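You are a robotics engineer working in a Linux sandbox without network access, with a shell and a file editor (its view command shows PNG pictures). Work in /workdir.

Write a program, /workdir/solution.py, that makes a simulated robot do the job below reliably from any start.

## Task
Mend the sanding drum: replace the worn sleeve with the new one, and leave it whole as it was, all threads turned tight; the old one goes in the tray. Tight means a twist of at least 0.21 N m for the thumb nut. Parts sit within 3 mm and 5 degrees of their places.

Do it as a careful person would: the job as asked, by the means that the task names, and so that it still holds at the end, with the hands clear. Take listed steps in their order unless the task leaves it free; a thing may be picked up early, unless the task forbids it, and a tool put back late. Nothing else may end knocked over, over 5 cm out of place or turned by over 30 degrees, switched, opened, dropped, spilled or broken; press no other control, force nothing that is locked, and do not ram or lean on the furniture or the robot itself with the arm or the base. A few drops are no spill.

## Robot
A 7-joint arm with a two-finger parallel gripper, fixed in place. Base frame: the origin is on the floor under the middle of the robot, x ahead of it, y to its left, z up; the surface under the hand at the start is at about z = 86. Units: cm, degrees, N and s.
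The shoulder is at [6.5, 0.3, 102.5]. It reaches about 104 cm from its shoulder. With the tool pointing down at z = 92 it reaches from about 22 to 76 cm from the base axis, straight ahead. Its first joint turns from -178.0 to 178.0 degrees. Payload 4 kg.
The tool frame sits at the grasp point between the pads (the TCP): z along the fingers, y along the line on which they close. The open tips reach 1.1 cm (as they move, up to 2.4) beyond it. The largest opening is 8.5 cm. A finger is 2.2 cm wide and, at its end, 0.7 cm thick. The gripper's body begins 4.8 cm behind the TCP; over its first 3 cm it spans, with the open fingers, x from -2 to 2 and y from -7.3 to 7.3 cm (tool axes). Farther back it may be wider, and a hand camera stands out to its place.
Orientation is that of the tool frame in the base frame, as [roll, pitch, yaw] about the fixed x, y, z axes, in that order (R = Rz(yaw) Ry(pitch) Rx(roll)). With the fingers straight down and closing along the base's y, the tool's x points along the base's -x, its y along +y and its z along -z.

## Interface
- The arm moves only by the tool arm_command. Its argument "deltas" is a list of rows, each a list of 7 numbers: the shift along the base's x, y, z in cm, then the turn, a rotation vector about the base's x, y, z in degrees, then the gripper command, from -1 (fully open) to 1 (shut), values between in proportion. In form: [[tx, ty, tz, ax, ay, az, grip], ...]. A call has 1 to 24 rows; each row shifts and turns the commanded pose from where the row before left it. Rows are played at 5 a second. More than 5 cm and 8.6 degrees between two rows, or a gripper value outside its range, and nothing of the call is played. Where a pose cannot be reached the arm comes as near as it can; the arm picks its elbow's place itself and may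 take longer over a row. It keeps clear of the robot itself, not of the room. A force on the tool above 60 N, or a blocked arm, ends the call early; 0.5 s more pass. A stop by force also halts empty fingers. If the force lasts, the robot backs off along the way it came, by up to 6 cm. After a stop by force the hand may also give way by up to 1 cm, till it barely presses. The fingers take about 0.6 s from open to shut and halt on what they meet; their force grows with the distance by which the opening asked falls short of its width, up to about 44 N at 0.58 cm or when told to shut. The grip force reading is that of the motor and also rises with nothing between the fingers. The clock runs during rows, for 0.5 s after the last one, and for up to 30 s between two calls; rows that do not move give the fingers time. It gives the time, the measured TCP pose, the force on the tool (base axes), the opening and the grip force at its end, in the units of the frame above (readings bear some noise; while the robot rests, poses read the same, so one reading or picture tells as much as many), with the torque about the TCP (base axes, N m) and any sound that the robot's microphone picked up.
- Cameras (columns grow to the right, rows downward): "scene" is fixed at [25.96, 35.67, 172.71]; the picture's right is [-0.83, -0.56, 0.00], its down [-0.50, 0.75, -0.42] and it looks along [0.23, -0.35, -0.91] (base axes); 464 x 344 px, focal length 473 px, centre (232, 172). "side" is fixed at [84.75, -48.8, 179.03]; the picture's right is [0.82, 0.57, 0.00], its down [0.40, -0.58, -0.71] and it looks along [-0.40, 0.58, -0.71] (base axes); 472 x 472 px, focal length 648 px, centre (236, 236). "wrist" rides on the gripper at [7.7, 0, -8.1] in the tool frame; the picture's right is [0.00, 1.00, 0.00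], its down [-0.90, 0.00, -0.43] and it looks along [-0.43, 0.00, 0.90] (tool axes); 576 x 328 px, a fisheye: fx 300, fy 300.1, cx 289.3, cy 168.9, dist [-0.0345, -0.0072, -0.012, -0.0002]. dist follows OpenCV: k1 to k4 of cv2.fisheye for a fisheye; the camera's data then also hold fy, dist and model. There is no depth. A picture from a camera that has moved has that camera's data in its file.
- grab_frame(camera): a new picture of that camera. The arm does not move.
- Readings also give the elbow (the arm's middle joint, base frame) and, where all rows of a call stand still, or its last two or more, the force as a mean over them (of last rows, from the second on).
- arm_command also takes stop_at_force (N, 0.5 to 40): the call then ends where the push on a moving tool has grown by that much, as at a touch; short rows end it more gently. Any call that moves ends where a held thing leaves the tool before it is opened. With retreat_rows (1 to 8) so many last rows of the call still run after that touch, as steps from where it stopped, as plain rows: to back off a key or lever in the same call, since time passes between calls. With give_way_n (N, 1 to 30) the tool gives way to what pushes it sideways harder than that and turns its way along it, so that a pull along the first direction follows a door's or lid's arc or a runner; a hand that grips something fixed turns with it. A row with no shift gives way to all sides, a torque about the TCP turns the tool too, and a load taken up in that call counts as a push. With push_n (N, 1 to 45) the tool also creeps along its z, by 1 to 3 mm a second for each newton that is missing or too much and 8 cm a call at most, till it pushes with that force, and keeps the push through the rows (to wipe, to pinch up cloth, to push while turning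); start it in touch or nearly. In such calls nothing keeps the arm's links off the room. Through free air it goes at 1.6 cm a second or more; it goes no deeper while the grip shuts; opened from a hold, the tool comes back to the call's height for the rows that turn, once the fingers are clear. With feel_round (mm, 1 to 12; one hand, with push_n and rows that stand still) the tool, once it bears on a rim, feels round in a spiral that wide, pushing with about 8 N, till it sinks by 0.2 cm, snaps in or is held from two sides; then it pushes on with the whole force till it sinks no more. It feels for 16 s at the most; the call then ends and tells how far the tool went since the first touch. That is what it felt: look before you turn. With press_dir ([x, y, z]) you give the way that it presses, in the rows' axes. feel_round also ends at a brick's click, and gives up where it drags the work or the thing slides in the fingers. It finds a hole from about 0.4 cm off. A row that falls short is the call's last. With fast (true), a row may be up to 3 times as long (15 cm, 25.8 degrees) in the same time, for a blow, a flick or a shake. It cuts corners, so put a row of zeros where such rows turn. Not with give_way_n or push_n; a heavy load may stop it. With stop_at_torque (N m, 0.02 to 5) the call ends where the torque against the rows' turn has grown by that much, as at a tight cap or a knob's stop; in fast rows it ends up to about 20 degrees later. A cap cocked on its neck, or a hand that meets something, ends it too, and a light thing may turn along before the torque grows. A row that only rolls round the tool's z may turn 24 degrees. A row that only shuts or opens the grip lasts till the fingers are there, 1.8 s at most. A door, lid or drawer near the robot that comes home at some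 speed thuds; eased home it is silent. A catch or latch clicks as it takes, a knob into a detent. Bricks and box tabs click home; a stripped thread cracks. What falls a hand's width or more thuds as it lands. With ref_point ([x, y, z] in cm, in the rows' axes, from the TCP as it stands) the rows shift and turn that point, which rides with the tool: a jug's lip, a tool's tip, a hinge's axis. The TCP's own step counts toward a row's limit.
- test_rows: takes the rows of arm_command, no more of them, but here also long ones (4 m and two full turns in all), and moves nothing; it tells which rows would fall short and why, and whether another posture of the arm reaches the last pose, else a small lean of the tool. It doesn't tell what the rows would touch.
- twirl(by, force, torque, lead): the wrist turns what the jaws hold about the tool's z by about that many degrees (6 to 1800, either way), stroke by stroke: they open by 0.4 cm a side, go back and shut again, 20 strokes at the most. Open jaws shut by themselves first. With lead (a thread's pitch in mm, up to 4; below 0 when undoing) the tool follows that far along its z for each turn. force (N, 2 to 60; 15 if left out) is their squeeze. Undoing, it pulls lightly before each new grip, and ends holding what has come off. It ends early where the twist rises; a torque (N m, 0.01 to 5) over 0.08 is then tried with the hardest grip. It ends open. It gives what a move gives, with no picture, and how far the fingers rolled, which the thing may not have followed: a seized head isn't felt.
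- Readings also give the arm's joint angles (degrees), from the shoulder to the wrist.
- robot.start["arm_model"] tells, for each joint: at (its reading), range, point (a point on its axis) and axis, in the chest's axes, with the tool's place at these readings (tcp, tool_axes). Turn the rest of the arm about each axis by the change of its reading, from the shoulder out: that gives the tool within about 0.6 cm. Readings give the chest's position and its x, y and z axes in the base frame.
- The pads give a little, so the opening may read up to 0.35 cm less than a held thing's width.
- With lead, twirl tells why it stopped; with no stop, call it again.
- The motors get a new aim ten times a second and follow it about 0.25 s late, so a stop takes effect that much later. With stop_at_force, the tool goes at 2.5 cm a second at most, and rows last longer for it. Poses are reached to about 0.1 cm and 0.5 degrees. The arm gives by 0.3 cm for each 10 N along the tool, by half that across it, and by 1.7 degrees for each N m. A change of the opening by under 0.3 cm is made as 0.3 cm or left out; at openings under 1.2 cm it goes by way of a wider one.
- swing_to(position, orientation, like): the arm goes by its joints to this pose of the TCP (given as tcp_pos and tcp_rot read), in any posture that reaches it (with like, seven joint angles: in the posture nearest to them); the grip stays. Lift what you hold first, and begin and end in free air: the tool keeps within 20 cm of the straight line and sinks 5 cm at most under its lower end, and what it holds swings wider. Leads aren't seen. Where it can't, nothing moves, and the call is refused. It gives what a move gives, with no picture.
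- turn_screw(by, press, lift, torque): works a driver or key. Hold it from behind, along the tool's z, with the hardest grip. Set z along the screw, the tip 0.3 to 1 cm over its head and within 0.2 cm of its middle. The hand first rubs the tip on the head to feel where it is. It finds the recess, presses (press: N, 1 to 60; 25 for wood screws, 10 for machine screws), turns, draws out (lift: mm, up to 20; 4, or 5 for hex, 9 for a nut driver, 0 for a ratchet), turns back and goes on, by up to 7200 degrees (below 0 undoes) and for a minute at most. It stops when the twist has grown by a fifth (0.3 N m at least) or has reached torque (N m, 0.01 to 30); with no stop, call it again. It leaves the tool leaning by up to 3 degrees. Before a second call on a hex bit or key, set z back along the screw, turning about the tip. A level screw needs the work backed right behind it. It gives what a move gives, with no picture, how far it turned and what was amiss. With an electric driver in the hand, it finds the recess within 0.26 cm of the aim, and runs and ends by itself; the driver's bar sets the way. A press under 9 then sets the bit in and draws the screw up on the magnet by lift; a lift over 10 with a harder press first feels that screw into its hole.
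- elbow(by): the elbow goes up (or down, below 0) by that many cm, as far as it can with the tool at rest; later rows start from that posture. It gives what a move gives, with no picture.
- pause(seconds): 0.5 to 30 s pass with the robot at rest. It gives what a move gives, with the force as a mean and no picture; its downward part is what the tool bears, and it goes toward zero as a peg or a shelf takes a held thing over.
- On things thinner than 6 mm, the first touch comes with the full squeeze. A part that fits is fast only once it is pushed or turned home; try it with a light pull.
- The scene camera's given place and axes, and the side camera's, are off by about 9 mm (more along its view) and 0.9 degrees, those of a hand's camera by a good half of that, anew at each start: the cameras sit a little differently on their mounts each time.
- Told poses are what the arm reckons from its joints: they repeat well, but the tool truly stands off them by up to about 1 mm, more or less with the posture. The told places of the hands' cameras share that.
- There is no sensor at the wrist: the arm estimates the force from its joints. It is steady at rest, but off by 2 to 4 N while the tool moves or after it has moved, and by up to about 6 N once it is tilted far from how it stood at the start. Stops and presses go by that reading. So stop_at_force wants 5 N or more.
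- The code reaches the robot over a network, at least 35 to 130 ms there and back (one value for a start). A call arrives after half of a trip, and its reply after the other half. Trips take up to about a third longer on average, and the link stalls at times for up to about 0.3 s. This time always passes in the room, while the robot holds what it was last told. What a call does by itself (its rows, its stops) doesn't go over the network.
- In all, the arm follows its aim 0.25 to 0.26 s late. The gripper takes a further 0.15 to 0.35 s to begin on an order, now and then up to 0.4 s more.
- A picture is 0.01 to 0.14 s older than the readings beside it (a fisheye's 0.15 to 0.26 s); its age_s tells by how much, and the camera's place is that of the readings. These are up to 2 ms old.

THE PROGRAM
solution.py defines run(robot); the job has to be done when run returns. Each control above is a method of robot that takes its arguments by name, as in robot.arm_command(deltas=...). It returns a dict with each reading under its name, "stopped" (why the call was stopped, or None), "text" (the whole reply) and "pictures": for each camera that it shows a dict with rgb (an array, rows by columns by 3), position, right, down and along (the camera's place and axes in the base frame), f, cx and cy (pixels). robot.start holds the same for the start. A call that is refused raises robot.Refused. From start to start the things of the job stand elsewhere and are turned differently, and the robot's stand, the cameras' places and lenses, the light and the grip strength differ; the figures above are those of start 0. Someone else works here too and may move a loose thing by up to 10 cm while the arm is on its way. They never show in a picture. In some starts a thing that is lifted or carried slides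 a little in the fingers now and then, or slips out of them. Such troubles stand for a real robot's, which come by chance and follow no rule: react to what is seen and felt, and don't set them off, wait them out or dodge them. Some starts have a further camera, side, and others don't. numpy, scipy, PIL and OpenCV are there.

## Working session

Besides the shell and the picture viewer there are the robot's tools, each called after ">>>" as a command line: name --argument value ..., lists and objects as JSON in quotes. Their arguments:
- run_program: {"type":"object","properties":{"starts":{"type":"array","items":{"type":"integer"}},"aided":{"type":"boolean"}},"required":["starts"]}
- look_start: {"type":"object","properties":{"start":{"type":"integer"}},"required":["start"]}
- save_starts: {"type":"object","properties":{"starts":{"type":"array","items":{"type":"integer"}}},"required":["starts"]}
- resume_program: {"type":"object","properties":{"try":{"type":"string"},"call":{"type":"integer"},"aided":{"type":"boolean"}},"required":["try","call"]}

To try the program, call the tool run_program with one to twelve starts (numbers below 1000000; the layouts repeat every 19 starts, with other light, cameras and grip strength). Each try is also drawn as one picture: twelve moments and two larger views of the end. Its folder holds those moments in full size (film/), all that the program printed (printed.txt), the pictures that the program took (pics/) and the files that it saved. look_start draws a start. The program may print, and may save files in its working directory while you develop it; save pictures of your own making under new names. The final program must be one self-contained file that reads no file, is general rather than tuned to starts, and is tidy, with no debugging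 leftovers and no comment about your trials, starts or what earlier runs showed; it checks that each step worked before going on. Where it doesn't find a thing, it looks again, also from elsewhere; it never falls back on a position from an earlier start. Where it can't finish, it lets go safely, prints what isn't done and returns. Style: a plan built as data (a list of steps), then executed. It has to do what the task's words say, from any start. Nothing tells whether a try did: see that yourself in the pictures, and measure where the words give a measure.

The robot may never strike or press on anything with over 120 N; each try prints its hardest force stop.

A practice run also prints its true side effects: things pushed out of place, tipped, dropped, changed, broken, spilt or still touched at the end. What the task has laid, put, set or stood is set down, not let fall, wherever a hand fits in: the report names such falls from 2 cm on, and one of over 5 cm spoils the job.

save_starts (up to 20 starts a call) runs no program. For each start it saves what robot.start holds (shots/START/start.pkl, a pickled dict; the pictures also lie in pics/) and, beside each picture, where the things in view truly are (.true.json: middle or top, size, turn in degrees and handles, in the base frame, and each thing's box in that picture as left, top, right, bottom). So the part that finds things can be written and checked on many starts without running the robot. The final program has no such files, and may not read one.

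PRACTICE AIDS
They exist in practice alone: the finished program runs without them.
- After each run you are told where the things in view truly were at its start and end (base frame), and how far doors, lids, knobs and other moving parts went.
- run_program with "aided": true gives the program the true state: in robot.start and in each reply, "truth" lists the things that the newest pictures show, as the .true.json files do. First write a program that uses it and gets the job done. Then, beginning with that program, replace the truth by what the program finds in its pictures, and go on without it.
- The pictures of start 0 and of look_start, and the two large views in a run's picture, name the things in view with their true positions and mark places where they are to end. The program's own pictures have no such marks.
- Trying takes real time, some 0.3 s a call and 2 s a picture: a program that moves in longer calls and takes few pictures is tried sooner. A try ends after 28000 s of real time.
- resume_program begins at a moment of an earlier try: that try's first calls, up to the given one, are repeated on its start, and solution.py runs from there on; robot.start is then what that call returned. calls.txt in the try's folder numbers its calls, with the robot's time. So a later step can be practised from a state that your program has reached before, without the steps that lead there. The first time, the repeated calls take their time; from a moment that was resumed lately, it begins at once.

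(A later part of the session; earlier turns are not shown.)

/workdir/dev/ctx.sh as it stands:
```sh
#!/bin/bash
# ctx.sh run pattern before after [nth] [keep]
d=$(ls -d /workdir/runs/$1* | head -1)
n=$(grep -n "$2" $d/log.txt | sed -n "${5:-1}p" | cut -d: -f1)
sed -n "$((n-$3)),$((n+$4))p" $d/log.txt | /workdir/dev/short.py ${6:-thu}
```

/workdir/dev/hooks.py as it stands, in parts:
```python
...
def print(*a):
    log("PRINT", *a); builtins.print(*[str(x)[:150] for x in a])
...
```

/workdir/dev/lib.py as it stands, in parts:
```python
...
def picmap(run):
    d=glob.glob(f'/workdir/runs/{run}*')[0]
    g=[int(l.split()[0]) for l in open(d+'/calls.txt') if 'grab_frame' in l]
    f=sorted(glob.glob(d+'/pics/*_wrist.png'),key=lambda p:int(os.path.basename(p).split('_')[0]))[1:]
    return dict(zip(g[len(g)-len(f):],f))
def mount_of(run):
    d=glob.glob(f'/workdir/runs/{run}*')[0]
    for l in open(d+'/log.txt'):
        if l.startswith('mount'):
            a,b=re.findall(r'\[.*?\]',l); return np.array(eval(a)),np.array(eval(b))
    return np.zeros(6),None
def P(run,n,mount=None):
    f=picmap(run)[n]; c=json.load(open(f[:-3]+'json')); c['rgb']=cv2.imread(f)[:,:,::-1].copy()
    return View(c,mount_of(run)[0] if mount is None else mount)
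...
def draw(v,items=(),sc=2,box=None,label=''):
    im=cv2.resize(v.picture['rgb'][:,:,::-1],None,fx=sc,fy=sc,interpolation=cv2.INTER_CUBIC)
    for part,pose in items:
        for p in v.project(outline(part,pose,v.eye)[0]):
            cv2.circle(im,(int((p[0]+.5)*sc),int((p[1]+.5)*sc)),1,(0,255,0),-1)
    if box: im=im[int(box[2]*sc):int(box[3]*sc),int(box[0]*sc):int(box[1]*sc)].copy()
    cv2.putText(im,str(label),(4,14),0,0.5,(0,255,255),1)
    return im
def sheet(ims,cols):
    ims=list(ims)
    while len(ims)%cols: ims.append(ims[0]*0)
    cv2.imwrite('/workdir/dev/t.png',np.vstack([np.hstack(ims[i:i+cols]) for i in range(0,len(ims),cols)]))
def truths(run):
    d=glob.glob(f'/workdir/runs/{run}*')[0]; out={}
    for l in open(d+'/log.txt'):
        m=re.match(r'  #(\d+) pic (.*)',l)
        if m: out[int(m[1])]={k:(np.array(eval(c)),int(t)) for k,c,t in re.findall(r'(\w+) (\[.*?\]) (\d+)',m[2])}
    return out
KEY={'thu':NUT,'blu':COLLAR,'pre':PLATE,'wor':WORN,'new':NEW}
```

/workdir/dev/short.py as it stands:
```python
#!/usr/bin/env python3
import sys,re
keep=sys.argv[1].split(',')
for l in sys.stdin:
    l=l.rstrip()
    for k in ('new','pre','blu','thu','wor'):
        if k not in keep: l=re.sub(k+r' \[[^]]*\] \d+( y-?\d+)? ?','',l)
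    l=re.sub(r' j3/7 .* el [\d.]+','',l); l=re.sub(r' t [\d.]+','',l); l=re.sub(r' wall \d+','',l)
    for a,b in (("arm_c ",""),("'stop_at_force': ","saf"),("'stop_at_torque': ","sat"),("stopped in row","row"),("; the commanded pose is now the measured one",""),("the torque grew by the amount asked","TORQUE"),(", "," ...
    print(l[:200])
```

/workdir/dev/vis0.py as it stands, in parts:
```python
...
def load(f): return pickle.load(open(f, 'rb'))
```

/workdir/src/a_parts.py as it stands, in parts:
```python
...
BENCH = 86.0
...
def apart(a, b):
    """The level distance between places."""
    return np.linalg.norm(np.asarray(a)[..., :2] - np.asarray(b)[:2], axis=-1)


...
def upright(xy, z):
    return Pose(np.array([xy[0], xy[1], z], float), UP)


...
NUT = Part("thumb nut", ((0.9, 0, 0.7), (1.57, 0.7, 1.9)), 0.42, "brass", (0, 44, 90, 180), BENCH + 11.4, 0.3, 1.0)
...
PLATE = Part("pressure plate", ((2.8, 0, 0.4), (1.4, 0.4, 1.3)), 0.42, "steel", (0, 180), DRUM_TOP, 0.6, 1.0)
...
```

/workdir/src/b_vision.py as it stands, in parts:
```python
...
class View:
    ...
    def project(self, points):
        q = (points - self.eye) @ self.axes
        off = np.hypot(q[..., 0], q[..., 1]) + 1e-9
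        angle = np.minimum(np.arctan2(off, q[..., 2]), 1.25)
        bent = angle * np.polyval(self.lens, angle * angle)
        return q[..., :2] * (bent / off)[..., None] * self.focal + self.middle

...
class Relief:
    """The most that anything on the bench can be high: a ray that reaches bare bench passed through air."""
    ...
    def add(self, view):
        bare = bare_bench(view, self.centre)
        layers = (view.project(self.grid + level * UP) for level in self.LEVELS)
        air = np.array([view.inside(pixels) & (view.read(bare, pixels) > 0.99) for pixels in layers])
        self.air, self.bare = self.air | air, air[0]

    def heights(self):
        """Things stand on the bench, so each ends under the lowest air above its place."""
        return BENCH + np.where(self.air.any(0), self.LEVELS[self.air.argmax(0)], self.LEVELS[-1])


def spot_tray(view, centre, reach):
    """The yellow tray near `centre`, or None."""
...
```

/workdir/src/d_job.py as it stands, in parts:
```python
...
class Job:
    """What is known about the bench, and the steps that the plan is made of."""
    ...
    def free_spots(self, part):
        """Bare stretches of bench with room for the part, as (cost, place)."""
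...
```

>>> run_program --starts '[0,5,6,7,8,9,10,11,12,14]' --aided true

```text
start 0: the program ran to its end; ended at 585 s after 286 calls; force stops 0; side effects: none; picture: runs/015_start0/film.png
truly, at the start (base frame, cm): new sleeve middle [58.3, 21.5, 88.5], turned -117.0 degrees; pressure plate middle [52.4, 8.0, 95.6], turned -90.0 degrees; blue collar middle [52.4, 8.0, 96.8], turned -90.0 degrees; thumb nut middle [52.4, 8.0, 98.3], turned -90.0 degrees; worn sleeve middle [52.4, 8.0, 92.5], turned -90.0 degrees; drum scrap top [45.7, 23.3, 86.4], turned -92.0 degrees; tray middle [45.7, 23.3, 87.2], turned -92.0 degrees; vice jaw middle [38.4, -15.0, 93.0], slid to 0.0 (shut 0.0, open 8.0); vice screw bar middle [30.9, -15.0, 90.6], turned to 0.0 degrees (shut 0.0, open 200.0); pencil middle [65.5, 23.0, 86.4], turned -85.0 degrees
truly, at the end (base frame, cm): new sleeve middle [52.4, 8.0, 92.5], turned -95.0 degrees; pressure plate middle [52.4, 8.0, 95.6], turned -75.0 degrees; blue collar middle [52.5, 8.0, 96.8], turned -92.0 degrees; thumb nut middle [60.0, 10.4, 87.8], turned 65.0 degrees; worn sleeve middle [45.9, 23.2, 88.9], turned -85.0 degrees; drum scrap top [45.7, 23.3, 86.4], turned -92.0 degrees; open wax tin middle [70.0, 0.0, 87.1], turned -90.0 degrees; pencil middle [65.5, 23.0, 86.4], turned -85.0 degrees; sander switch middle [84.5, 5.0, 91.5], turned to -10.0 degrees (shut -10.0, open 10.0); sanding disc middle [87.6, 19.0, 99.0], turned to 0.0 degrees (shut 0.0, open 360.0); tray middle [45.7, 23.3, 87.2], turned -92.0 degrees; vice jaw middle [38.4, -15.0, 93.0], slid to 0.0 (shut 0.0, open 8.0); wooden mallet middle [81.0, -8.0, 89.0], turned 2.0 degrees; pine offcut middle [67.0, 40.0, 87.0], turned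 -80.0 degrees; finishing sponge middle [73.0, -23.0, 87.6]; dowel pin middle [77.0, 40.6, 89.4], turned -90.0 degrees
truly, parts that move: vice jaw slides from 0 (shut) to 80 (open) mm: 0 at the start, 0 to 0 on the way, 0 at the end; vice screw bar turns from 0 (shut) to 200 (open) degrees: 0 at the start, 0 to 0 on the way, 0 at the end; sanding disc turns from 0 (shut) to 360 (open) degrees: 0 at the start, 0 to 0 on the way, 0 at the end; sander switch turns from -10 (shut) to 10 (open) degrees: -10 at the start, -10 to -10 on the way, -10 at the end
start the thumb nut on its thread: the arm did not arrive (stopped in row 6: the held thing left the tool; the commanded pose is now the measured one)
start the thumb nut on its thread: there is no room for the hand at the thumb nut
start the thumb nut on its thread: there is no room for the hand at the thumb nut
start the thumb nut on its thread: there is no room for the hand at the thumb nut
start the thumb nut on its thread: there is no room for the hand at the thumb nut
start the thumb nut on its thread: there is no room for the hand at the thumb nut
Not done: start the thumb nut on its thread; turn the thumb nut tight; see that the worn sleeve is still in the tray; stand clear

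start 5: the program ran to its end; ended at 298 s after 138 calls; force stops 0; side effects: none; picture: runs/015_start5/film.png
truly, at the start (base frame, cm): new sleeve middle [72.7, 21.0, 88.5], turned 167.0 degrees; pressure plate middle [67.4, 3.0, 95.6], turned -90.0 degrees; blue collar middle [67.4, 3.0, 96.8], turned -90.0 degrees; thumb nut middle [67.4, 3.0, 98.3], turned -90.0 degrees; worn sleeve middle [67.4, 3.0, 92.5], turned -90.0 degrees; drum scrap top [60.4, 14.9, 86.4], turned -97.0 degrees; tray middle [60.4, 14.9, 87.2], turned -97.0 degrees
truly, at the end (base frame, cm): new sleeve middle [72.7, 21.0, 88.5], turned 167.0 degrees; pressure plate middle [67.4, 3.0, 95.6], turned -90.0 degrees; blue collar middle [68.5, -8.1, 86.5], turned -69.0 degrees; thumb nut middle [58.8, 27.9, 86.9], turned 160.0 degrees; worn sleeve middle [67.4, 3.0, 92.5], turned -90.0 degrees; drum scrap top [60.4, 14.9, 86.4], turned -97.0 degrees; tray middle [60.4, 14.9, 87.2], turned -97.0 degrees; open wax tin middle [85.0, -5.0, 87.1], turned -90.0 degrees; pencil middle [80.5, 18.0, 86.4], turned -85.0 degrees; vice jaw middle [53.4, -20.0, 93.0], slid to 0.0 (shut 0.0, open 8.0); vice screw bar middle [45.9, -20.0, 90.6], turned to 0.0 degrees (shut 0.0, open 200.0); sanding disc middle [102.6, 14.0, 99.0], turned to 0.0 degrees (shut 0.0, open 360.0); pine offcut middle [82.0, 35.0, 87.0], turned -80.0 degrees; finishing sponge middle [88.0, -28.0, 87.6]; wooden mallet middle [96.0, -13.0, 89.0], turned 2.0 degrees; dowel pin middle [92.0, 35.6, 89.4], turned -90.0 degrees
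truly, parts that move: vice jaw slides from 0 (shut) to 80 (open) mm: 0 at the start, 0 to 0 on the way, 0 at the end; vice screw bar turns from 0 (shut) to 200 (open) degrees: 0 at the start, 0 to 0 on the way, 0 at the end; sanding disc turns from 0 (shut) to 360 (open) degrees: 0 at the start, 0 to 0 on the way, 0 at the end; sander switch turns from -10 (shut) to 10 (open) degrees: -10 at the start, -10 to -10 on the way, -10 at the end
take off the pressure plate: there is no room for the hand at the pressure plate
take off the pressure plate: there is no room for the hand at the pressure plate
take off the pressure plate: there is no room for the hand at the pressure plate
take off the pressure plate: there is no room for the hand at the pressure plate
take off the pressure plate: there is no room for the hand at the pressure plate
take off the pressure plate: there is no room for the hand at the pressure plate
set down what is held: there is no room for the hand at the pressure plate
set down what is held: there is no room for the hand at the pressure plate
set down what is held: there is no room for the hand at the pressure plate
set down what is held: there is no room for the hand at the pressure plate
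set down what is held: there is no room for the hand at the pressure plate
set down what is held: there is no room for the hand at the pressure plate
Not done: take off the pressure plate; put the worn sleeve in the tray; put on the new sleeve; put back the pressure plate; put back the blue collar;

start 6: the program ran to its end; ended at 668 s after 325 calls; force stops 0; side effects: none; picture: runs/015_start6/film.png
truly, at the start (base frame, cm): new sleeve middle [71.8, 17.2, 88.5], turned 67.0 degrees; pressure plate middle [67.4, -2.0, 95.6], turned -90.0 degrees; blue collar middle [67.4, -2.0, 96.8], turned -90.0 degrees; thumb nut middle [67.4, -2.0, 98.3], turned -90.0 degrees; worn sleeve middle [67.4, -2.0, 92.5], turned -90.0 degrees; drum scrap top [59.2, 12.5, 86.4], turned -90.0 degrees; vice screw bar middle [45.9, -25.0, 90.6], turned to 0.0 degrees (shut 0.0, open 200.0); vice jaw middle [53.4, -25.0, 93.0], slid to 0.0 (shut 0.0, open 8.0)
truly, at the end (base frame, cm): new sleeve middle [67.4, -2.1, 92.5], turned 66.0 degrees; pressure plate middle [67.4, -2.0, 95.6], turned -90.0 degrees; blue collar middle [67.4, -2.0, 96.8], turned -89.0 degrees; thumb nut middle [67.4, -2.0, 98.3], turned -107.0 degrees; worn sleeve middle [59.4, 12.4, 88.9], turned -75.0 degrees; drum scrap top [59.2, 12.5, 86.4], turned -90.0 degrees; tray middle [59.2, 12.5, 87.2], turned -90.0 degrees; vice jaw middle [53.4, -25.0, 93.0], slid to 0.0 (shut 0.0, open 8.0); open wax tin middle [85.0, -10.0, 87.1], turned -90.0 degrees; pencil middle [80.5, 13.0, 86.4], turned -85.0 degrees; vice screw bar middle [45.9, -25.0, 90.6], turned to 0.0 degrees (shut 0.0, open 200.0); sander switch middle [99.5, -5.0, 91.5], turned to -10.0 degrees (shut -10.0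, open 10.0); sanding disc middle [102.6, 9.0, 99.0], turned to 0.0 degrees (shut 0.0, open 360.0)
truly, parts that move: vice screw bar turns from 0 (shut) to 200 (open) degrees: 0 at the start, 0 to 0 on the way, 0 at the end; vice jaw slides from 0 (shut) to 80 (open) mm: 0 at the start, 0 to 0 on the way, 0 at the end; sanding disc turns from 0 (shut) to 360 (open) degrees: 0 at the start, 0 to 0 on the way, 0 at the end; sander switch turns from -10 (shut) to 10 (open) degrees: -10 at the start, -10 to -10 on the way, -10 at the end
The drum is mended.

start 7: the program ran to its end; ended at 675 s after 326 calls; force stops 0; side effects: none; picture: runs/015_start7/film.png
truly, at the start (base frame, cm): new sleeve middle [62.7, 20.8, 88.5], turned 180.0 degrees; pressure plate middle [57.4, 8.0, 95.6], turned -90.0 degrees; blue collar middle [57.4, 8.0, 96.8], turned -90.0 degrees; thumb nut middle [57.4, 8.0, 98.3], turned -90.0 degrees; worn sleeve middle [57.4, 8.0, 92.5], turned -90.0 degrees; drum scrap top [50.9, 22.8, 86.4], turned -75.0 degrees; tray middle [50.9, 22.8, 87.2], turned -75.0 degrees; vice jaw middle [43.4, -15.0, 93.0], slid to 0.0 (shut 0.0, open 8.0); vice screw bar middle [35.9, -15.0, 90.6], turned to 0.0 degrees (shut 0.0, open 200.0)
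truly, at the end (base frame, cm): new sleeve middle [57.3, 8.0, 92.5], turned -162.0 degrees; pressure plate middle [57.4, 7.9, 95.6], turned -91.0 degrees; blue collar middle [57.5, 8.0, 96.8], turned -92.0 degrees; thumb nut middle [57.4, 8.0, 98.3], turned 134.0 degrees; worn sleeve middle [51.2, 22.7, 88.9], turned -88.0 degrees; drum scrap top [50.9, 22.8, 86.4], turned -75.0 degrees; tray middle [50.9, 22.8, 87.2], turned -75.0 degrees; vice jaw middle [43.4, -15.0, 93.0], slid to 0.0 (shut 0.0, open 8.0); open wax tin middle [75.0, 0.0, 87.1], turned -90.0 degrees; pencil middle [70.5, 23.0, 86.4], turned -85.0 degrees; vice screw bar middle [35.9, -15.0, 90.6], turned to 0.0 degrees (shut 0.0, open 200.0); sander switch middle [89.5, 5.0, 91.5], turned to -10.0 degrees (shut -10.0, open 10.0); sanding disc middle [92.6, 19.0, 99.0], turned to 0.0 degrees (shut 0.0, open 360.0)
truly, parts that move: vice jaw slides from 0 (shut) to 80 (open) mm: 0 at the start, 0 to 0 on the way, 0 at the end; vice screw bar turns from 0 (shut) to 200 (open) degrees: 0 at the start, 0 to 0 on the way, 0 at the end; sanding disc turns from 0 (shut) to 360 (open) degrees: 0 at the start, 0 to 0 on the way, 0 at the end; sander switch turns from -10 (shut) to 10 (open) degrees: -10 at the start, -10 to -10 on the way, -10 at the end
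The drum is mended.

start 8: the program ran to its end; ended at 322 s after 151 calls; force stops 0; side effects: none; picture: runs/015_start8/film.png
truly, at the start (base frame, cm): new sleeve middle [72.9, 23.9, 88.5], turned 24.0 degrees; pressure plate middle [67.4, 13.0, 95.6], turned -90.0 degrees; blue collar middle [67.4, 13.0, 96.8], turned -90.0 degrees; thumb nut middle [67.4, 13.0, 98.3], turned -90.0 degrees; worn sleeve middle [67.4, 13.0, 92.5], turned -90.0 degrees; drum scrap top [61.6, 28.7, 86.4], turned -79.0 degrees
truly, at the end (base frame, cm): new sleeve middle [72.9, 23.9, 88.5], turned 24.0 degrees; pressure plate middle [67.4, 13.0, 95.6], turned -91.0 degrees; blue collar middle [58.5, 16.1, 86.5], turned -85.0 degrees; thumb nut middle [68.6, 2.2, 86.9], turned 76.0 degrees; worn sleeve middle [67.4, 13.0, 92.5], turned -90.0 degrees; drum scrap top [61.6, 28.7, 86.4], turned -79.0 degrees; tray middle [61.6, 28.7, 87.2], turned -79.0 degrees; open wax tin middle [85.0, 5.0, 87.1], turned -90.0 degrees; pencil middle [80.5, 28.0, 86.4], turned -85.0 degrees; vice jaw middle [53.4, -10.0, 93.0], slid to 0.0 (shut 0.0, open 8.0); vice screw bar middle [45.9, -10.0, 90.6], turned to 0.0 degrees (shut 0.0, open 200.0); pine offcut middle [82.0, 45.0, 87.0], turned -80.0 degrees; finishing sponge middle [88.0, -18.0, 87.6]; wooden mallet middle [96.0, -3.0, 89.0], turned 2.0 degrees
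truly, parts that move: vice jaw slides from 0 (shut) to 80 (open) mm: 0 at the start, 0 to 0 on the way, 0 at the end; vice screw bar turns from 0 (shut) to 200 (open) degrees: 0 at the start, 0 to 0 on the way, 0 at the end; sander switch turns from -10 (shut) to 10 (open) degrees: -10 at the start, -10 to -10 on the way, -10 at the end; sanding disc turns from 0 (shut) to 360 (open) degrees: 0 at the start, 0 to 0 on the way, 0 at the end
take off the pressure plate: there is no room for the hand at the pressure plate
take off the pressure plate: there is no room for the hand at the pressure plate
take off the pressure plate: there is no room for the hand at the pressure plate
take off the pressure plate: there is no room for the hand at the pressure plate
take off the pressure plate: there is no room for the hand at the pressure plate
take off the pressure plate: there is no room for the hand at the pressure plate
set down what is held: there is no room for the hand at the pressure plate
set down what is held: there is no room for the hand at the pressure plate
set down what is held: there is no room for the hand at the pressure plate
set down what is held: there is no room for the hand at the pressure plate
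set down what is held: there is no room for the hand at the pressure plate
set down what is held: there is no room for the hand at the pressure plate
Not done: take off the pressure plate; put the worn sleeve in the tray; put on the new sleeve; put back the pressure plate; put back the blue collar;

start 9: the program ran to its end; ended at 660 s after 324 calls; force stops 0; side effects: none; picture: runs/015_start9/film.png
truly, at the start (base frame, cm): new sleeve middle [58.9, 13.2, 88.5], turned 64.0 degrees; pressure plate middle [52.4, 3.0, 95.6], turned -90.0 degrees; blue collar middle [52.4, 3.0, 96.8], turned -90.0 degrees; thumb nut middle [52.4, 3.0, 98.3], turned -90.0 degrees; worn sleeve middle [52.4, 3.0, 92.5], turned -90.0 degrees; drum scrap top [47.4, 12.7, 86.4], turned -95.0 degrees; tray middle [47.4, 12.7, 87.2], turned -95.0 degrees; vice jaw middle [38.4, -20.0, 93.0], slid to 0.0 (shut 0.0, open 8.0); vice screw bar middle [30.9, -20.0, 90.6], turned to 0.0 degrees (shut 0.0, open 200.0)
truly, at the end (base frame, cm): new sleeve middle [52.4, 3.0, 92.5], turned 69.0 degrees; pressure plate middle [52.4, 3.0, 95.6], turned -74.0 degrees; blue collar middle [52.4, 3.0, 96.8], turned -91.0 degrees; thumb nut middle [52.4, 3.0, 98.3], turned 136.0 degrees; worn sleeve middle [47.2, 12.7, 88.9], turned -77.0 degrees; drum scrap top [47.4, 12.7, 86.4], turned -95.0 degrees; tray middle [47.4, 12.7, 87.2], turned -95.0 degrees; vice jaw middle [38.4, -20.0, 93.0], slid to 0.0 (shut 0.0, open 8.0); open wax tin middle [70.0, -5.0, 87.1], turned -90.0 degrees; pencil middle [65.5, 18.0, 86.4], turned -85.0 degrees; vice screw bar middle [30.9, -20.0, 90.6], turned to 0.0 degrees (shut 0.0, open 200.0); sander switch middle [84.5, 0.0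, 91.5], turned to -10.0 degrees (shut -10.0, open 10.0); sanding disc middle [87.6, 14.0, 99.0], turned to 0.0 degrees (shut 0.0, open 360.0)
truly, parts that move: vice jaw slides from 0 (shut) to 80 (open) mm: 0 at the start, 0 to 0 on the way, 0 at the end; vice screw bar turns from 0 (shut) to 200 (open) degrees: 0 at the start, 0 to 0 on the way, 0 at the end; sanding disc turns from 0 (shut) to 360 (open) degrees: 0 at the start, 0 to 0 on the way, 0 at the end; sander switch turns from -10 (shut) to 10 (open) degrees: -10 at the start, -10 to -10 on the way, -10 at the end
The drum is mended.

start 10: the program ran to its end; ended at 506 s after 259 calls; force stops 0; side effects: none; picture: runs/015_start10/film.png
truly, at the start (base frame, cm): new sleeve middle [59.3, 21.9, 88.5], turned -95.0 degrees; pressure plate middle [52.4, 8.0, 95.6], turned -90.0 degrees; blue collar middle [52.4, 8.0, 96.8], turned -90.0 degrees; thumb nut middle [52.4, 8.0, 98.3], turned -90.0 degrees; worn sleeve middle [52.4, 8.0, 92.5], turned -90.0 degrees; drum scrap top [46.6, 26.0, 86.4], turned -114.0 degrees; vice jaw middle [38.4, -15.0, 93.0], slid to 0.0 (shut 0.0, open 8.0); vice screw bar middle [30.9, -15.0, 90.6], turned to 0.0 degrees (shut 0.0, open 200.0)
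truly, at the end (base frame, cm): new sleeve middle [52.4, 8.0, 92.5], turned -79.0 degrees; pressure plate middle [52.4, 8.0, 95.6], turned -91.0 degrees; blue collar middle [52.4, 7.9, 96.8], turned -99.0 degrees; thumb nut middle [49.0, -4.7, 86.9], turned 115.0 degrees; worn sleeve middle [46.8, 25.7, 88.9], turned -86.0 degrees; drum scrap top [46.6, 26.0, 86.4], turned -114.0 degrees; tray middle [46.6, 26.0, 87.2], turned -114.0 degrees; pencil middle [65.5, 23.0, 86.4], turned -85.0 degrees; open wax tin middle [70.0, 0.0, 87.1], turned -90.0 degrees; vice jaw middle [38.4, -15.0, 93.0], slid to 0.0 (shut 0.0, open 8.0); sander switch middle [84.5, 5.0, 91.5], turned to -10.0 degrees (shut -10.0, open 10.0); sanding disc middle [87.5, 19.0, 99.0], turned to 0.0 degrees (shut 0.0, open 360.0); pine offcut middle [67.0, 40.0, 87.0], turned -80.0 degrees; vice screw bar middle [30.9, -15.0, 90.6], turned to 0.0 degrees (shut 0.0, open 200.0); dowel pin middle [77.0, 40.6, 89.4], turned -90.0 degrees; dowel pin middle [75.8, 42.7, 89.4], turned -90.0 degrees
truly, parts that move: vice jaw slides from 0 (shut) to 80 (open) mm: 0 at the start, 0 to 0 on the way, 0 at the end; vice screw bar turns from 0 (shut) to 200 (open) degrees: 0 at the start, 0 to 0 on the way, 0 at the end; sanding disc turns from 0 (shut) to 360 (open) degrees: 0 at the start, 0 to 0 on the way, 0 at the end; sander switch turns from -10 (shut) to 10 (open) degrees: -10 at the start, -10 to -10 on the way, -10 at the end
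start the thumb nut on its thread: the arm did not arrive (stopped in row 17: the held thing left the tool; the commanded pose is now the measured one
start the thumb nut on its thread: there is no room for the hand at the thumb nut
start the thumb nut on its thread: there is no room for the hand at the thumb nut
start the thumb nut on its thread: there is no room for the hand at the thumb nut
start the thumb nut on its thread: there is no room for the hand at the thumb nut
start the thumb nut on its thread: there is no room for the hand at the thumb nut
Not done: start the thumb nut on its thread; turn the thumb nut tight; see that the worn sleeve is still in the tray; stand clear

start 11: the program ran to its end; ended at 722 s after 334 calls; force stops 0; side effects: none; picture: runs/015_start11/film.png
truly, at the start (base frame, cm): new sleeve middle [67.6, 14.7, 88.5], turned 17.0 degrees; pressure plate middle [57.4, 13.0, 95.6], turned -90.0 degrees; blue collar middle [57.4, 13.0, 96.8], turned -90.0 degrees; thumb nut middle [57.4, 13.0, 98.3], turned -90.0 degrees; worn sleeve middle [57.4, 13.0, 92.5], turned -90.0 degrees; drum scrap top [56.0, 28.4, 86.4], turned -83.0 degrees; vice jaw middle [43.4, -10.0, 93.0], slid to 0.0 (shut 0.0, open 8.0); vice screw bar middle [35.9, -10.0, 90.6], turned to 0.0 degrees (shut 0.0, open 200.0); tray middle [56.0, 28.4, 87.2], turned -83.0 degrees; open wax tin middle [75.0, 5.0, 87.1], turned -90.0 degrees
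truly, at the end (base frame, cm): new sleeve middle [57.4, 13.0, 92.5], turned -72.0 degrees; pressure plate middle [57.4, 13.1, 95.6], turned -99.0 degrees; blue collar middle [57.4, 13.0, 96.8], turned -76.0 degrees; thumb nut middle [57.4, 13.0, 98.3], turned 140.0 degrees; worn sleeve middle [55.8, 28.3, 88.9], turned -74.0 degrees; drum scrap top [56.0, 28.4, 86.4], turned -83.0 degrees; tray middle [56.0, 28.4, 87.2], turned -83.0 degrees; vice jaw middle [43.4, -10.0, 93.0], slid to 0.0 (shut 0.0, open 8.0); open wax tin middle [75.0, 5.0, 87.1], turned -90.0 degrees; pencil middle [70.5, 28.0, 86.4], turned -85.0 degrees; vice screw bar middle [35.9, -10.0, 90.6], turned to 0.0 degrees (shut 0.0, open 200.0); sander switch middle [89.5, 10.0, 91.5], turned to -10.0 degrees (shut -10.0, open 10.0); sanding disc middle [92.5, 24.0, 99.0], turned to 0.0 degrees (shut 0.0, open 360.0)
truly, parts that move: vice jaw slides from 0 (shut) to 80 (open) mm: 0 at the start, 0 to 0 on the way, 0 at the end; vice screw bar turns from 0 (shut) to 200 (open) degrees: 0 at the start, 0 to 0 on the way, 0 at the end; sander switch turns from -10 (shut) to 10 (open) degrees: -10 at the start, -10 to -10 on the way, -10 at the end; sanding disc turns from 0 (shut) to 360 (open) degrees: 0 at the start, 0 to 0 on the way, 0 at the end
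The drum is mended.

start 12: the program ran to its end; ended at 687 s after 336 calls; force stops 0; side effects: none; picture: runs/015_start12/film.png
truly, at the start (base frame, cm): new sleeve middle [51.0, 28.4, 88.5], turned 92.0 degrees; pressure plate middle [52.4, 3.0, 95.6], turned -90.0 degrees; blue collar middle [52.4, 3.0, 96.8], turned -90.0 degrees; thumb nut middle [52.4, 3.0, 98.3], turned -90.0 degrees; worn sleeve middle [52.4, 3.0, 92.5], turned -90.0 degrees; drum scrap top [45.1, 17.1, 86.4], turned -82.0 degrees; vice jaw middle [38.4, -20.0, 93.0], slid to 0.0 (shut 0.0, open 8.0); vice screw bar middle [30.9, -20.0, 90.6], turned to 0.0 degrees (shut 0.0, open 200.0); tray middle [45.1, 17.1, 87.2], turned -82.0 degrees; open wax tin middle [70.0, -5.0, 87.1], turned -90.0 degrees
truly, at the end (base frame, cm): new sleeve middle [52.3, 3.0, 92.5], turned 4.0 degrees; pressure plate middle [52.4, 3.0, 95.6], turned -90.0 degrees; blue collar middle [52.5, 3.0, 96.8], turned -111.0 degrees; thumb nut middle [52.4, 3.0, 98.3], turned 116.0 degrees; worn sleeve middle [45.3, 17.1, 88.9], turned -85.0 degrees; drum scrap top [45.1, 17.1, 86.4], turned -82.0 degrees; tray middle [45.1, 17.1, 87.2], turned -82.0 degrees; vice jaw middle [38.4, -20.0, 93.0], slid to 0.0 (shut 0.0, open 8.0); open wax tin middle [70.0, -5.0, 87.1], turned -90.0 degrees; pencil middle [65.5, 18.0, 86.4], turned -85.0 degrees; vice screw bar middle [30.9, -20.0, 90.6], turned to 0.0 degrees (shut 0.0, open 200.0); sander switch middle [84.5, 0.0, 91.5], turned to -10.0 degrees (shut -10.0, open 10.0); sanding disc middle [87.6, 14.0, 99.0], turned to 0.0 degrees (shut 0.0, open 360.0)
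truly, parts that move: vice jaw slides from 0 (shut) to 80 (open) mm: 0 at the start, 0 to 0 on the way, 0 at the end; vice screw bar turns from 0 (shut) to 200 (open) degrees: 0 at the start, 0 to 0 on the way, 0 at the end; sanding disc turns from 0 (shut) to 360 (open) degrees: 0 at the start, 0 to 0 on the way, 0 at the end; sander switch turns from -10 (shut) to 10 (open) degrees: -10 at the start, -10 to -10 on the way, -10 at the end
The drum is mended.

start 14: the program ran to its end; ended at 667 s after 323 calls; force stops 0; side effects: none; picture: runs/015_start14/film.png
truly, at the start (base frame, cm): new sleeve middle [68.9, 8.5, 88.5], turned -140.0 degrees; pressure plate middle [62.4, -2.0, 95.6], turned -90.0 degrees; blue collar middle [62.4, -2.0, 96.8], turned -90.0 degrees; thumb nut middle [62.4, -2.0, 98.3], turned -90.0 degrees; worn sleeve middle [62.4, -2.0, 92.5], turned -90.0 degrees; drum scrap top [56.5, 10.0, 86.4], turned -75.0 degrees; vice jaw middle [48.4, -25.0, 93.0], slid to 0.0 (shut 0.0, open 8.0); vice screw bar middle [40.9, -25.0, 90.6], turned to 0.0 degrees (shut 0.0, open 200.0)
truly, at the end (base frame, cm): new sleeve middle [62.4, -2.0, 92.5], turned -150.0 degrees; pressure plate middle [62.3, -2.1, 95.6], turned -90.0 degrees; blue collar middle [62.4, -2.0, 96.8], turned -89.0 degrees; thumb nut middle [62.4, -2.0, 98.3], turned -99.0 degrees; worn sleeve middle [56.5, 9.9, 88.9], turned -77.0 degrees; drum scrap top [56.5, 10.0, 86.4], turned -75.0 degrees; tray middle [56.5, 10.0, 87.2], turned -75.0 degrees; vice jaw middle [48.4, -25.0, 93.0], slid to 0.0 (shut 0.0, open 8.0); open wax tin middle [80.0, -10.0, 87.1], turned -90.0 degrees; pencil middle [75.5, 13.0, 86.4], turned -85.0 degrees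; vice screw bar middle [40.9, -25.0, 90.6], turned to 0.0 degrees (shut 0.0, open 200.0); sander switch middle [94.5, -5.0, 91.5], turned to -10.0 degrees (shut -10.0, open 10.0); sanding disc middle [97.6, 9.0, 99.0], turned to 0.0 degrees (shut 0.0, open 360.0)
truly, parts that move: vice jaw slides from 0 (shut) to 80 (open) mm: 0 at the start, 0 to 0 on the way, 0 at the end; vice screw bar turns from 0 (shut) to 200 (open) degrees: 0 at the start, 0 to 0 on the way, 0 at the end; sanding disc turns from 0 (shut) to 360 (open) degrees: 0 at the start, 0 to 0 on the way, 0 at the end; sander switch turns from -10 (shut) to 10 (open) degrees: -10 at the start, -10 to -10 on the way, -10 at the end
The drum is mended.
```

```bash
cd /workdir; dev/ctx.sh 015_start0 "held thing left" 7 16 1 thu | cut -c1-150; echo ======; dev/ctx.sh 015_start10 "held thing left" 7 22 1 thu | cut -c1-150
```

```text
 #277 pic thu [65.4,8.5,86.9] 0 y105 
 #278 [65.42,8.53,88.69] [9.8,0.6,82.7] F [-0.5,-0.8,-0.3] Tz 0.08 gap 3.08 37.8
 #279 pic thu [65.4,8.5,87.0] 1 y104 
 #280 [65.36,8.52,90.2] [9.8,0.6,82.7] F [-2.3,-0.5,-2.6] Tz 0.0 gap 3.08 37.7
 #281 pic thu [65.4,8.5,88.5] 1 y104 
hold thumb nut steady 0.72 [ 0.05 -0.02 -0. ] free 0.73 [ 0.02 -0.02 0.04] -0.28 foot [65.38 8.53 87.51]
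> thread_on thumb nut 
 #282 [65.36,8.53,100.89] [9.8,0.6,82.7] F [1.4,0.7,-2.1] Tz -0.12 gap 2.11 0.1 row 6: the held thing left the tool
PRINT start the thumb nut on its thread: the arm did not arrive (row 6: the held thing left the tool)
> start_nut
> locate thumb nut
 #283 [65.36,8.51,100.92] [9.8,0.6,82.7] F [1.3,0.6,-2.2] Tz -0.11 gap 4.72 0.1
 #284 [65.34,8.53,105.23] [9.8,0.6,82.7] F [-1.1,-1.4,-0.5] Tz 0.02 gap 4.72 0.1
 #285 [61.82,8.14,107.41] [9.8,-25.2,8.3] F [0.2,-0.2,-1.7] Tz -0.03 gap 4.72 0.1
 #286 pic thu [60.0,10.4,87.8] 120 y65 
sight thumb nut 22 0.55 (array([59.63,10.25,87.31]),44,50)
PRINT start the thumb nut on its thread: there is no room for the hand at the thumb nut
> start_nut
> locate thumb nut
PRINT start the thumb nut on its thread: there is no room for the hand at the thumb nut
> start_nut
> locate thumb nut
PRINT start the thumb nut on its thread: there is no room for the hand at the thumb nut
> start_nut
======
 #249 [58.79,-17.78,88.66] [-9.9,0.0,11.5] F [-0.5,0.8,2.7] Tz 0.14 gap 3.13 28.0
 #250 pic thu [58.9,-17.7,87.0] 1 y131 
 #251 [58.81,-17.76,90.19] [-9.8,0.0,11.5] F [-1.5,0.4,-0.8] Tz 0.12 gap 3.13 27.1
 #252 pic thu [58.9,-17.7,88.5] 1 y131 
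hold thumb nut steady 0.59 [-0.03 -0.02 0. ] free 0.68 [-0.26 -0.  0.28] 0.55 foot [ 58.91 -17.63 87.53]
> thread_on thumb nut 
 #253 [58.82,-17.78,105.31] [-9.8,0.0,11.5] F [-0.8,-0.4,-0.1] Tz 0.17 gap 3.13 27.7
 #254 [53.67,2.85,105.33] [9.8,0.2,105.9] F [0.2,-2.2,0.3] Tz 0.18 gap 2.21 0.2 heard: thud | row 17: the held thing left the tool
PRINT start the thumb nut on its thread: the arm did not arrive (row 17: the held thing left the tool)
> start_nut
> locate thumb nut
 #255 [53.66,2.86,105.33] [9.8,0.2,105.9] F [-0.2,-1.5,0.7] Tz 0.19 gap 4.81 0.0
 #256 [50.06,2.69,107.47] [9.9,-24.9,3.6] F [0.6,-0.4,0.6] Tz 0.24 gap 4.81 0.0
 #257 pic thu [49.0,-4.7,86.9] 180 y115 
sight thumb nut 22 0 None
 #258 [52.85,12.52,107.46] [-9.9,-25.1,14.7] F [-0.1,-1.4,0.3] Tz 0.29 gap 4.81 0.1
 #259 pic thu [49.0,-4.7,86.9] 180 y115 
sight thumb nut 22 0.6 (array([49.11,-4.61,87.31]),44,40)
PRINT start the thumb nut on its thread: there is no room for the hand at the thumb nut
> start_nut
> locate thumb nut
PRINT start the thumb nut on its thread: there is no room for the hand at the thumb nut
> start_nut
> locate thumb nut
PRINT start the thumb nut on its thread: there is no room for the hand at the thumb nut
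> start_nut
> locate thumb nut
PRINT start the thumb nut on its thread: there is no room for the hand at the thumb nut
> start_nut
> locate thumb nut
```

```bash
cd /workdir/dev && cat > t8.py <<'E'
from lib import *
ims=[]
for run,n in [('015_start0',286),('015_start10',257),('015_start10',259)]:
    v=P(run,n); c=v.project(truths(run)[n]['thu'][0]); x,y=np.clip(c,[40,40],[536,288]).astype(int)
    ims.append(np.hstack([draw(v,sc=1,label=n),cv2.resize(draw(v,sc=4,box=(x-40,x+40,y-40,y+40)),(328,328))]))
sheet(ims,1)
E
python3 t8.py
```

```text
(no output)
```

View /workdir/dev/t.png

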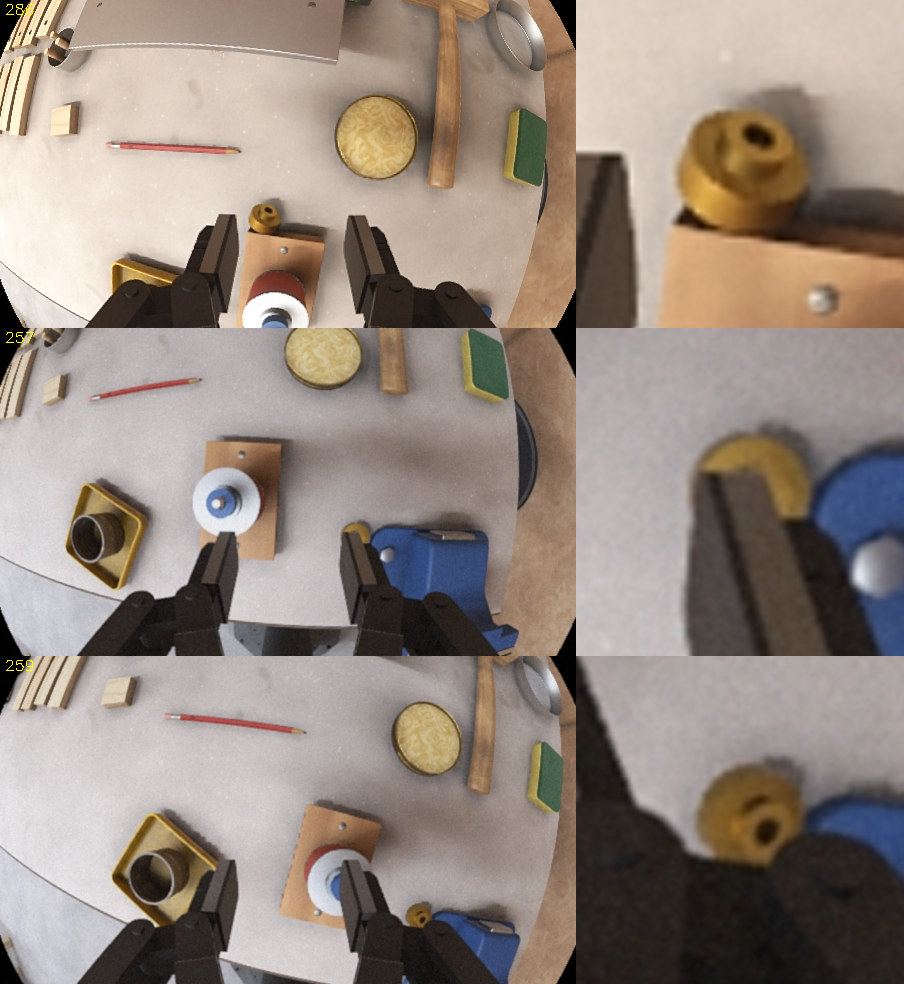

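```bash
cd /workdir/dev && cat >> lib.py <<'E'
def log(*a): print(*a)
class _R: pass
def rebuild(run,upto):
    """Job with relief, tray and poses as at that call (poses from truth)."""
    r=_R(); r.start=pickle.load(open(glob.glob('/workdir/shots/1/start.pkl')[0],'rb'))
    job=Job(r); job.arm.mount,job.axis=mount_of(run); job.relief=Relief(job.axis); T=truths(run)
    for n in picmap(run):
        if n<=upto:
            v=P(run,n)
            if n<24 or abs(v.axes[2,2])>0.995 and v.eye[2]>112:
                job.relief.add(v)
                if n>18 and job.tray is None: job.tray=spot_tray(v,v.eye[:2],26)
            for k,(c,t) in T.get(n,{}).items(): job.poses[KEY[k]]=upright(c,c[2]-KEY[k].height/2)
    return job
def hmap(job,h,c,reach=22,sc=5,marks=()):
    g=job.relief.grid; i,j=np.round((np.array(c[:2])-g[0,0,:2])/0.5).astype(int); n=int(reach*2)
    im=cv2.applyColorMap(np.clip((h-BENCH)*15,0,255).astype(np.uint8),cv2.COLORMAP_TURBO)
    im[(h<=BENCH)&job.relief.bare]=(90,90,90)
    for m in marks:
        a,b=np.round((np.array(m[:2])-g[0,0,:2])/0.5).astype(int); im[a,b]=255
    return cv2.resize(im[i-n:i+n,j-n:j+n][::-1,::-1],None,fx=sc,fy=sc,interpolation=cv2.INTER_NEAREST)
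E
cat > t9.py <<'E'
from lib import *
ims=[]
for run,n,part in [('015_start5',128,PLATE),('015_start8',141,PLATE),('015_start0',286,NUT),('015_start10',259,NUT)]:
    job=rebuild(run,n)
    marks=[s for c,s in job.free_spots(PLATE)] if part is PLATE else [job.poses[NUT].foot]
    print(run,[(s[:2].round(0).tolist(),round(apart(s,job.arm.shoulder))) for s in marks[:12]])
    ims.append(hmap(job,job.heights(without=part),job.axis,reach=26,sc=4,marks=marks))
sheet(ims,2)
E
python3 t9.py; grep -h "^spot" ../runs/015_start{5,8}/log.txt
```

```text
015_start5 [([57.0, 0.0], 51), ([57.0, 3.0], 51), ([73.0, -16.0], 69), ([74.0, -18.0], 70), ([74.0, -13.0], 70), ([67.0, 32.0], 69), ([75.0, -21.0], 72), ([61.0, 38.0], 67), ([71.0, 12.0], 67), ([71.0, -15.0], 66), ([75.0, -10.0], 70), ([66.0, 34.0], 69)]
015_start8 [([57.0, 9.0], 52), ([74.0, -7.0], 68), ([75.0, -9.0], 69), ([75.0, -12.0], 70), ([72.0, -6.0], 66), ([75.0, -4.0], 69), ([72.0, -8.0], 67), ([61.0, 43.0], 69), ([76.0, -14.0], 71), ([76.0, -0.0], 70), ([75.0, -17.0], 71), ([59.0, 41.0], 67)]
015_start0 [([60.0, 10.0], 55)]
015_start10 [([49.0, -5.0], 43)]
spot [58.86 27.93 86.  ] 12.85 0.0 0.0
spot [68.36 -8.07 86.  ] 22.62 -0.0 -0.0
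spot [68.54  1.97 86.  ] 61.82 -0.21 -0.21
spot [58.54 15.97 86.  ] 16.92 0.0 0.0
```

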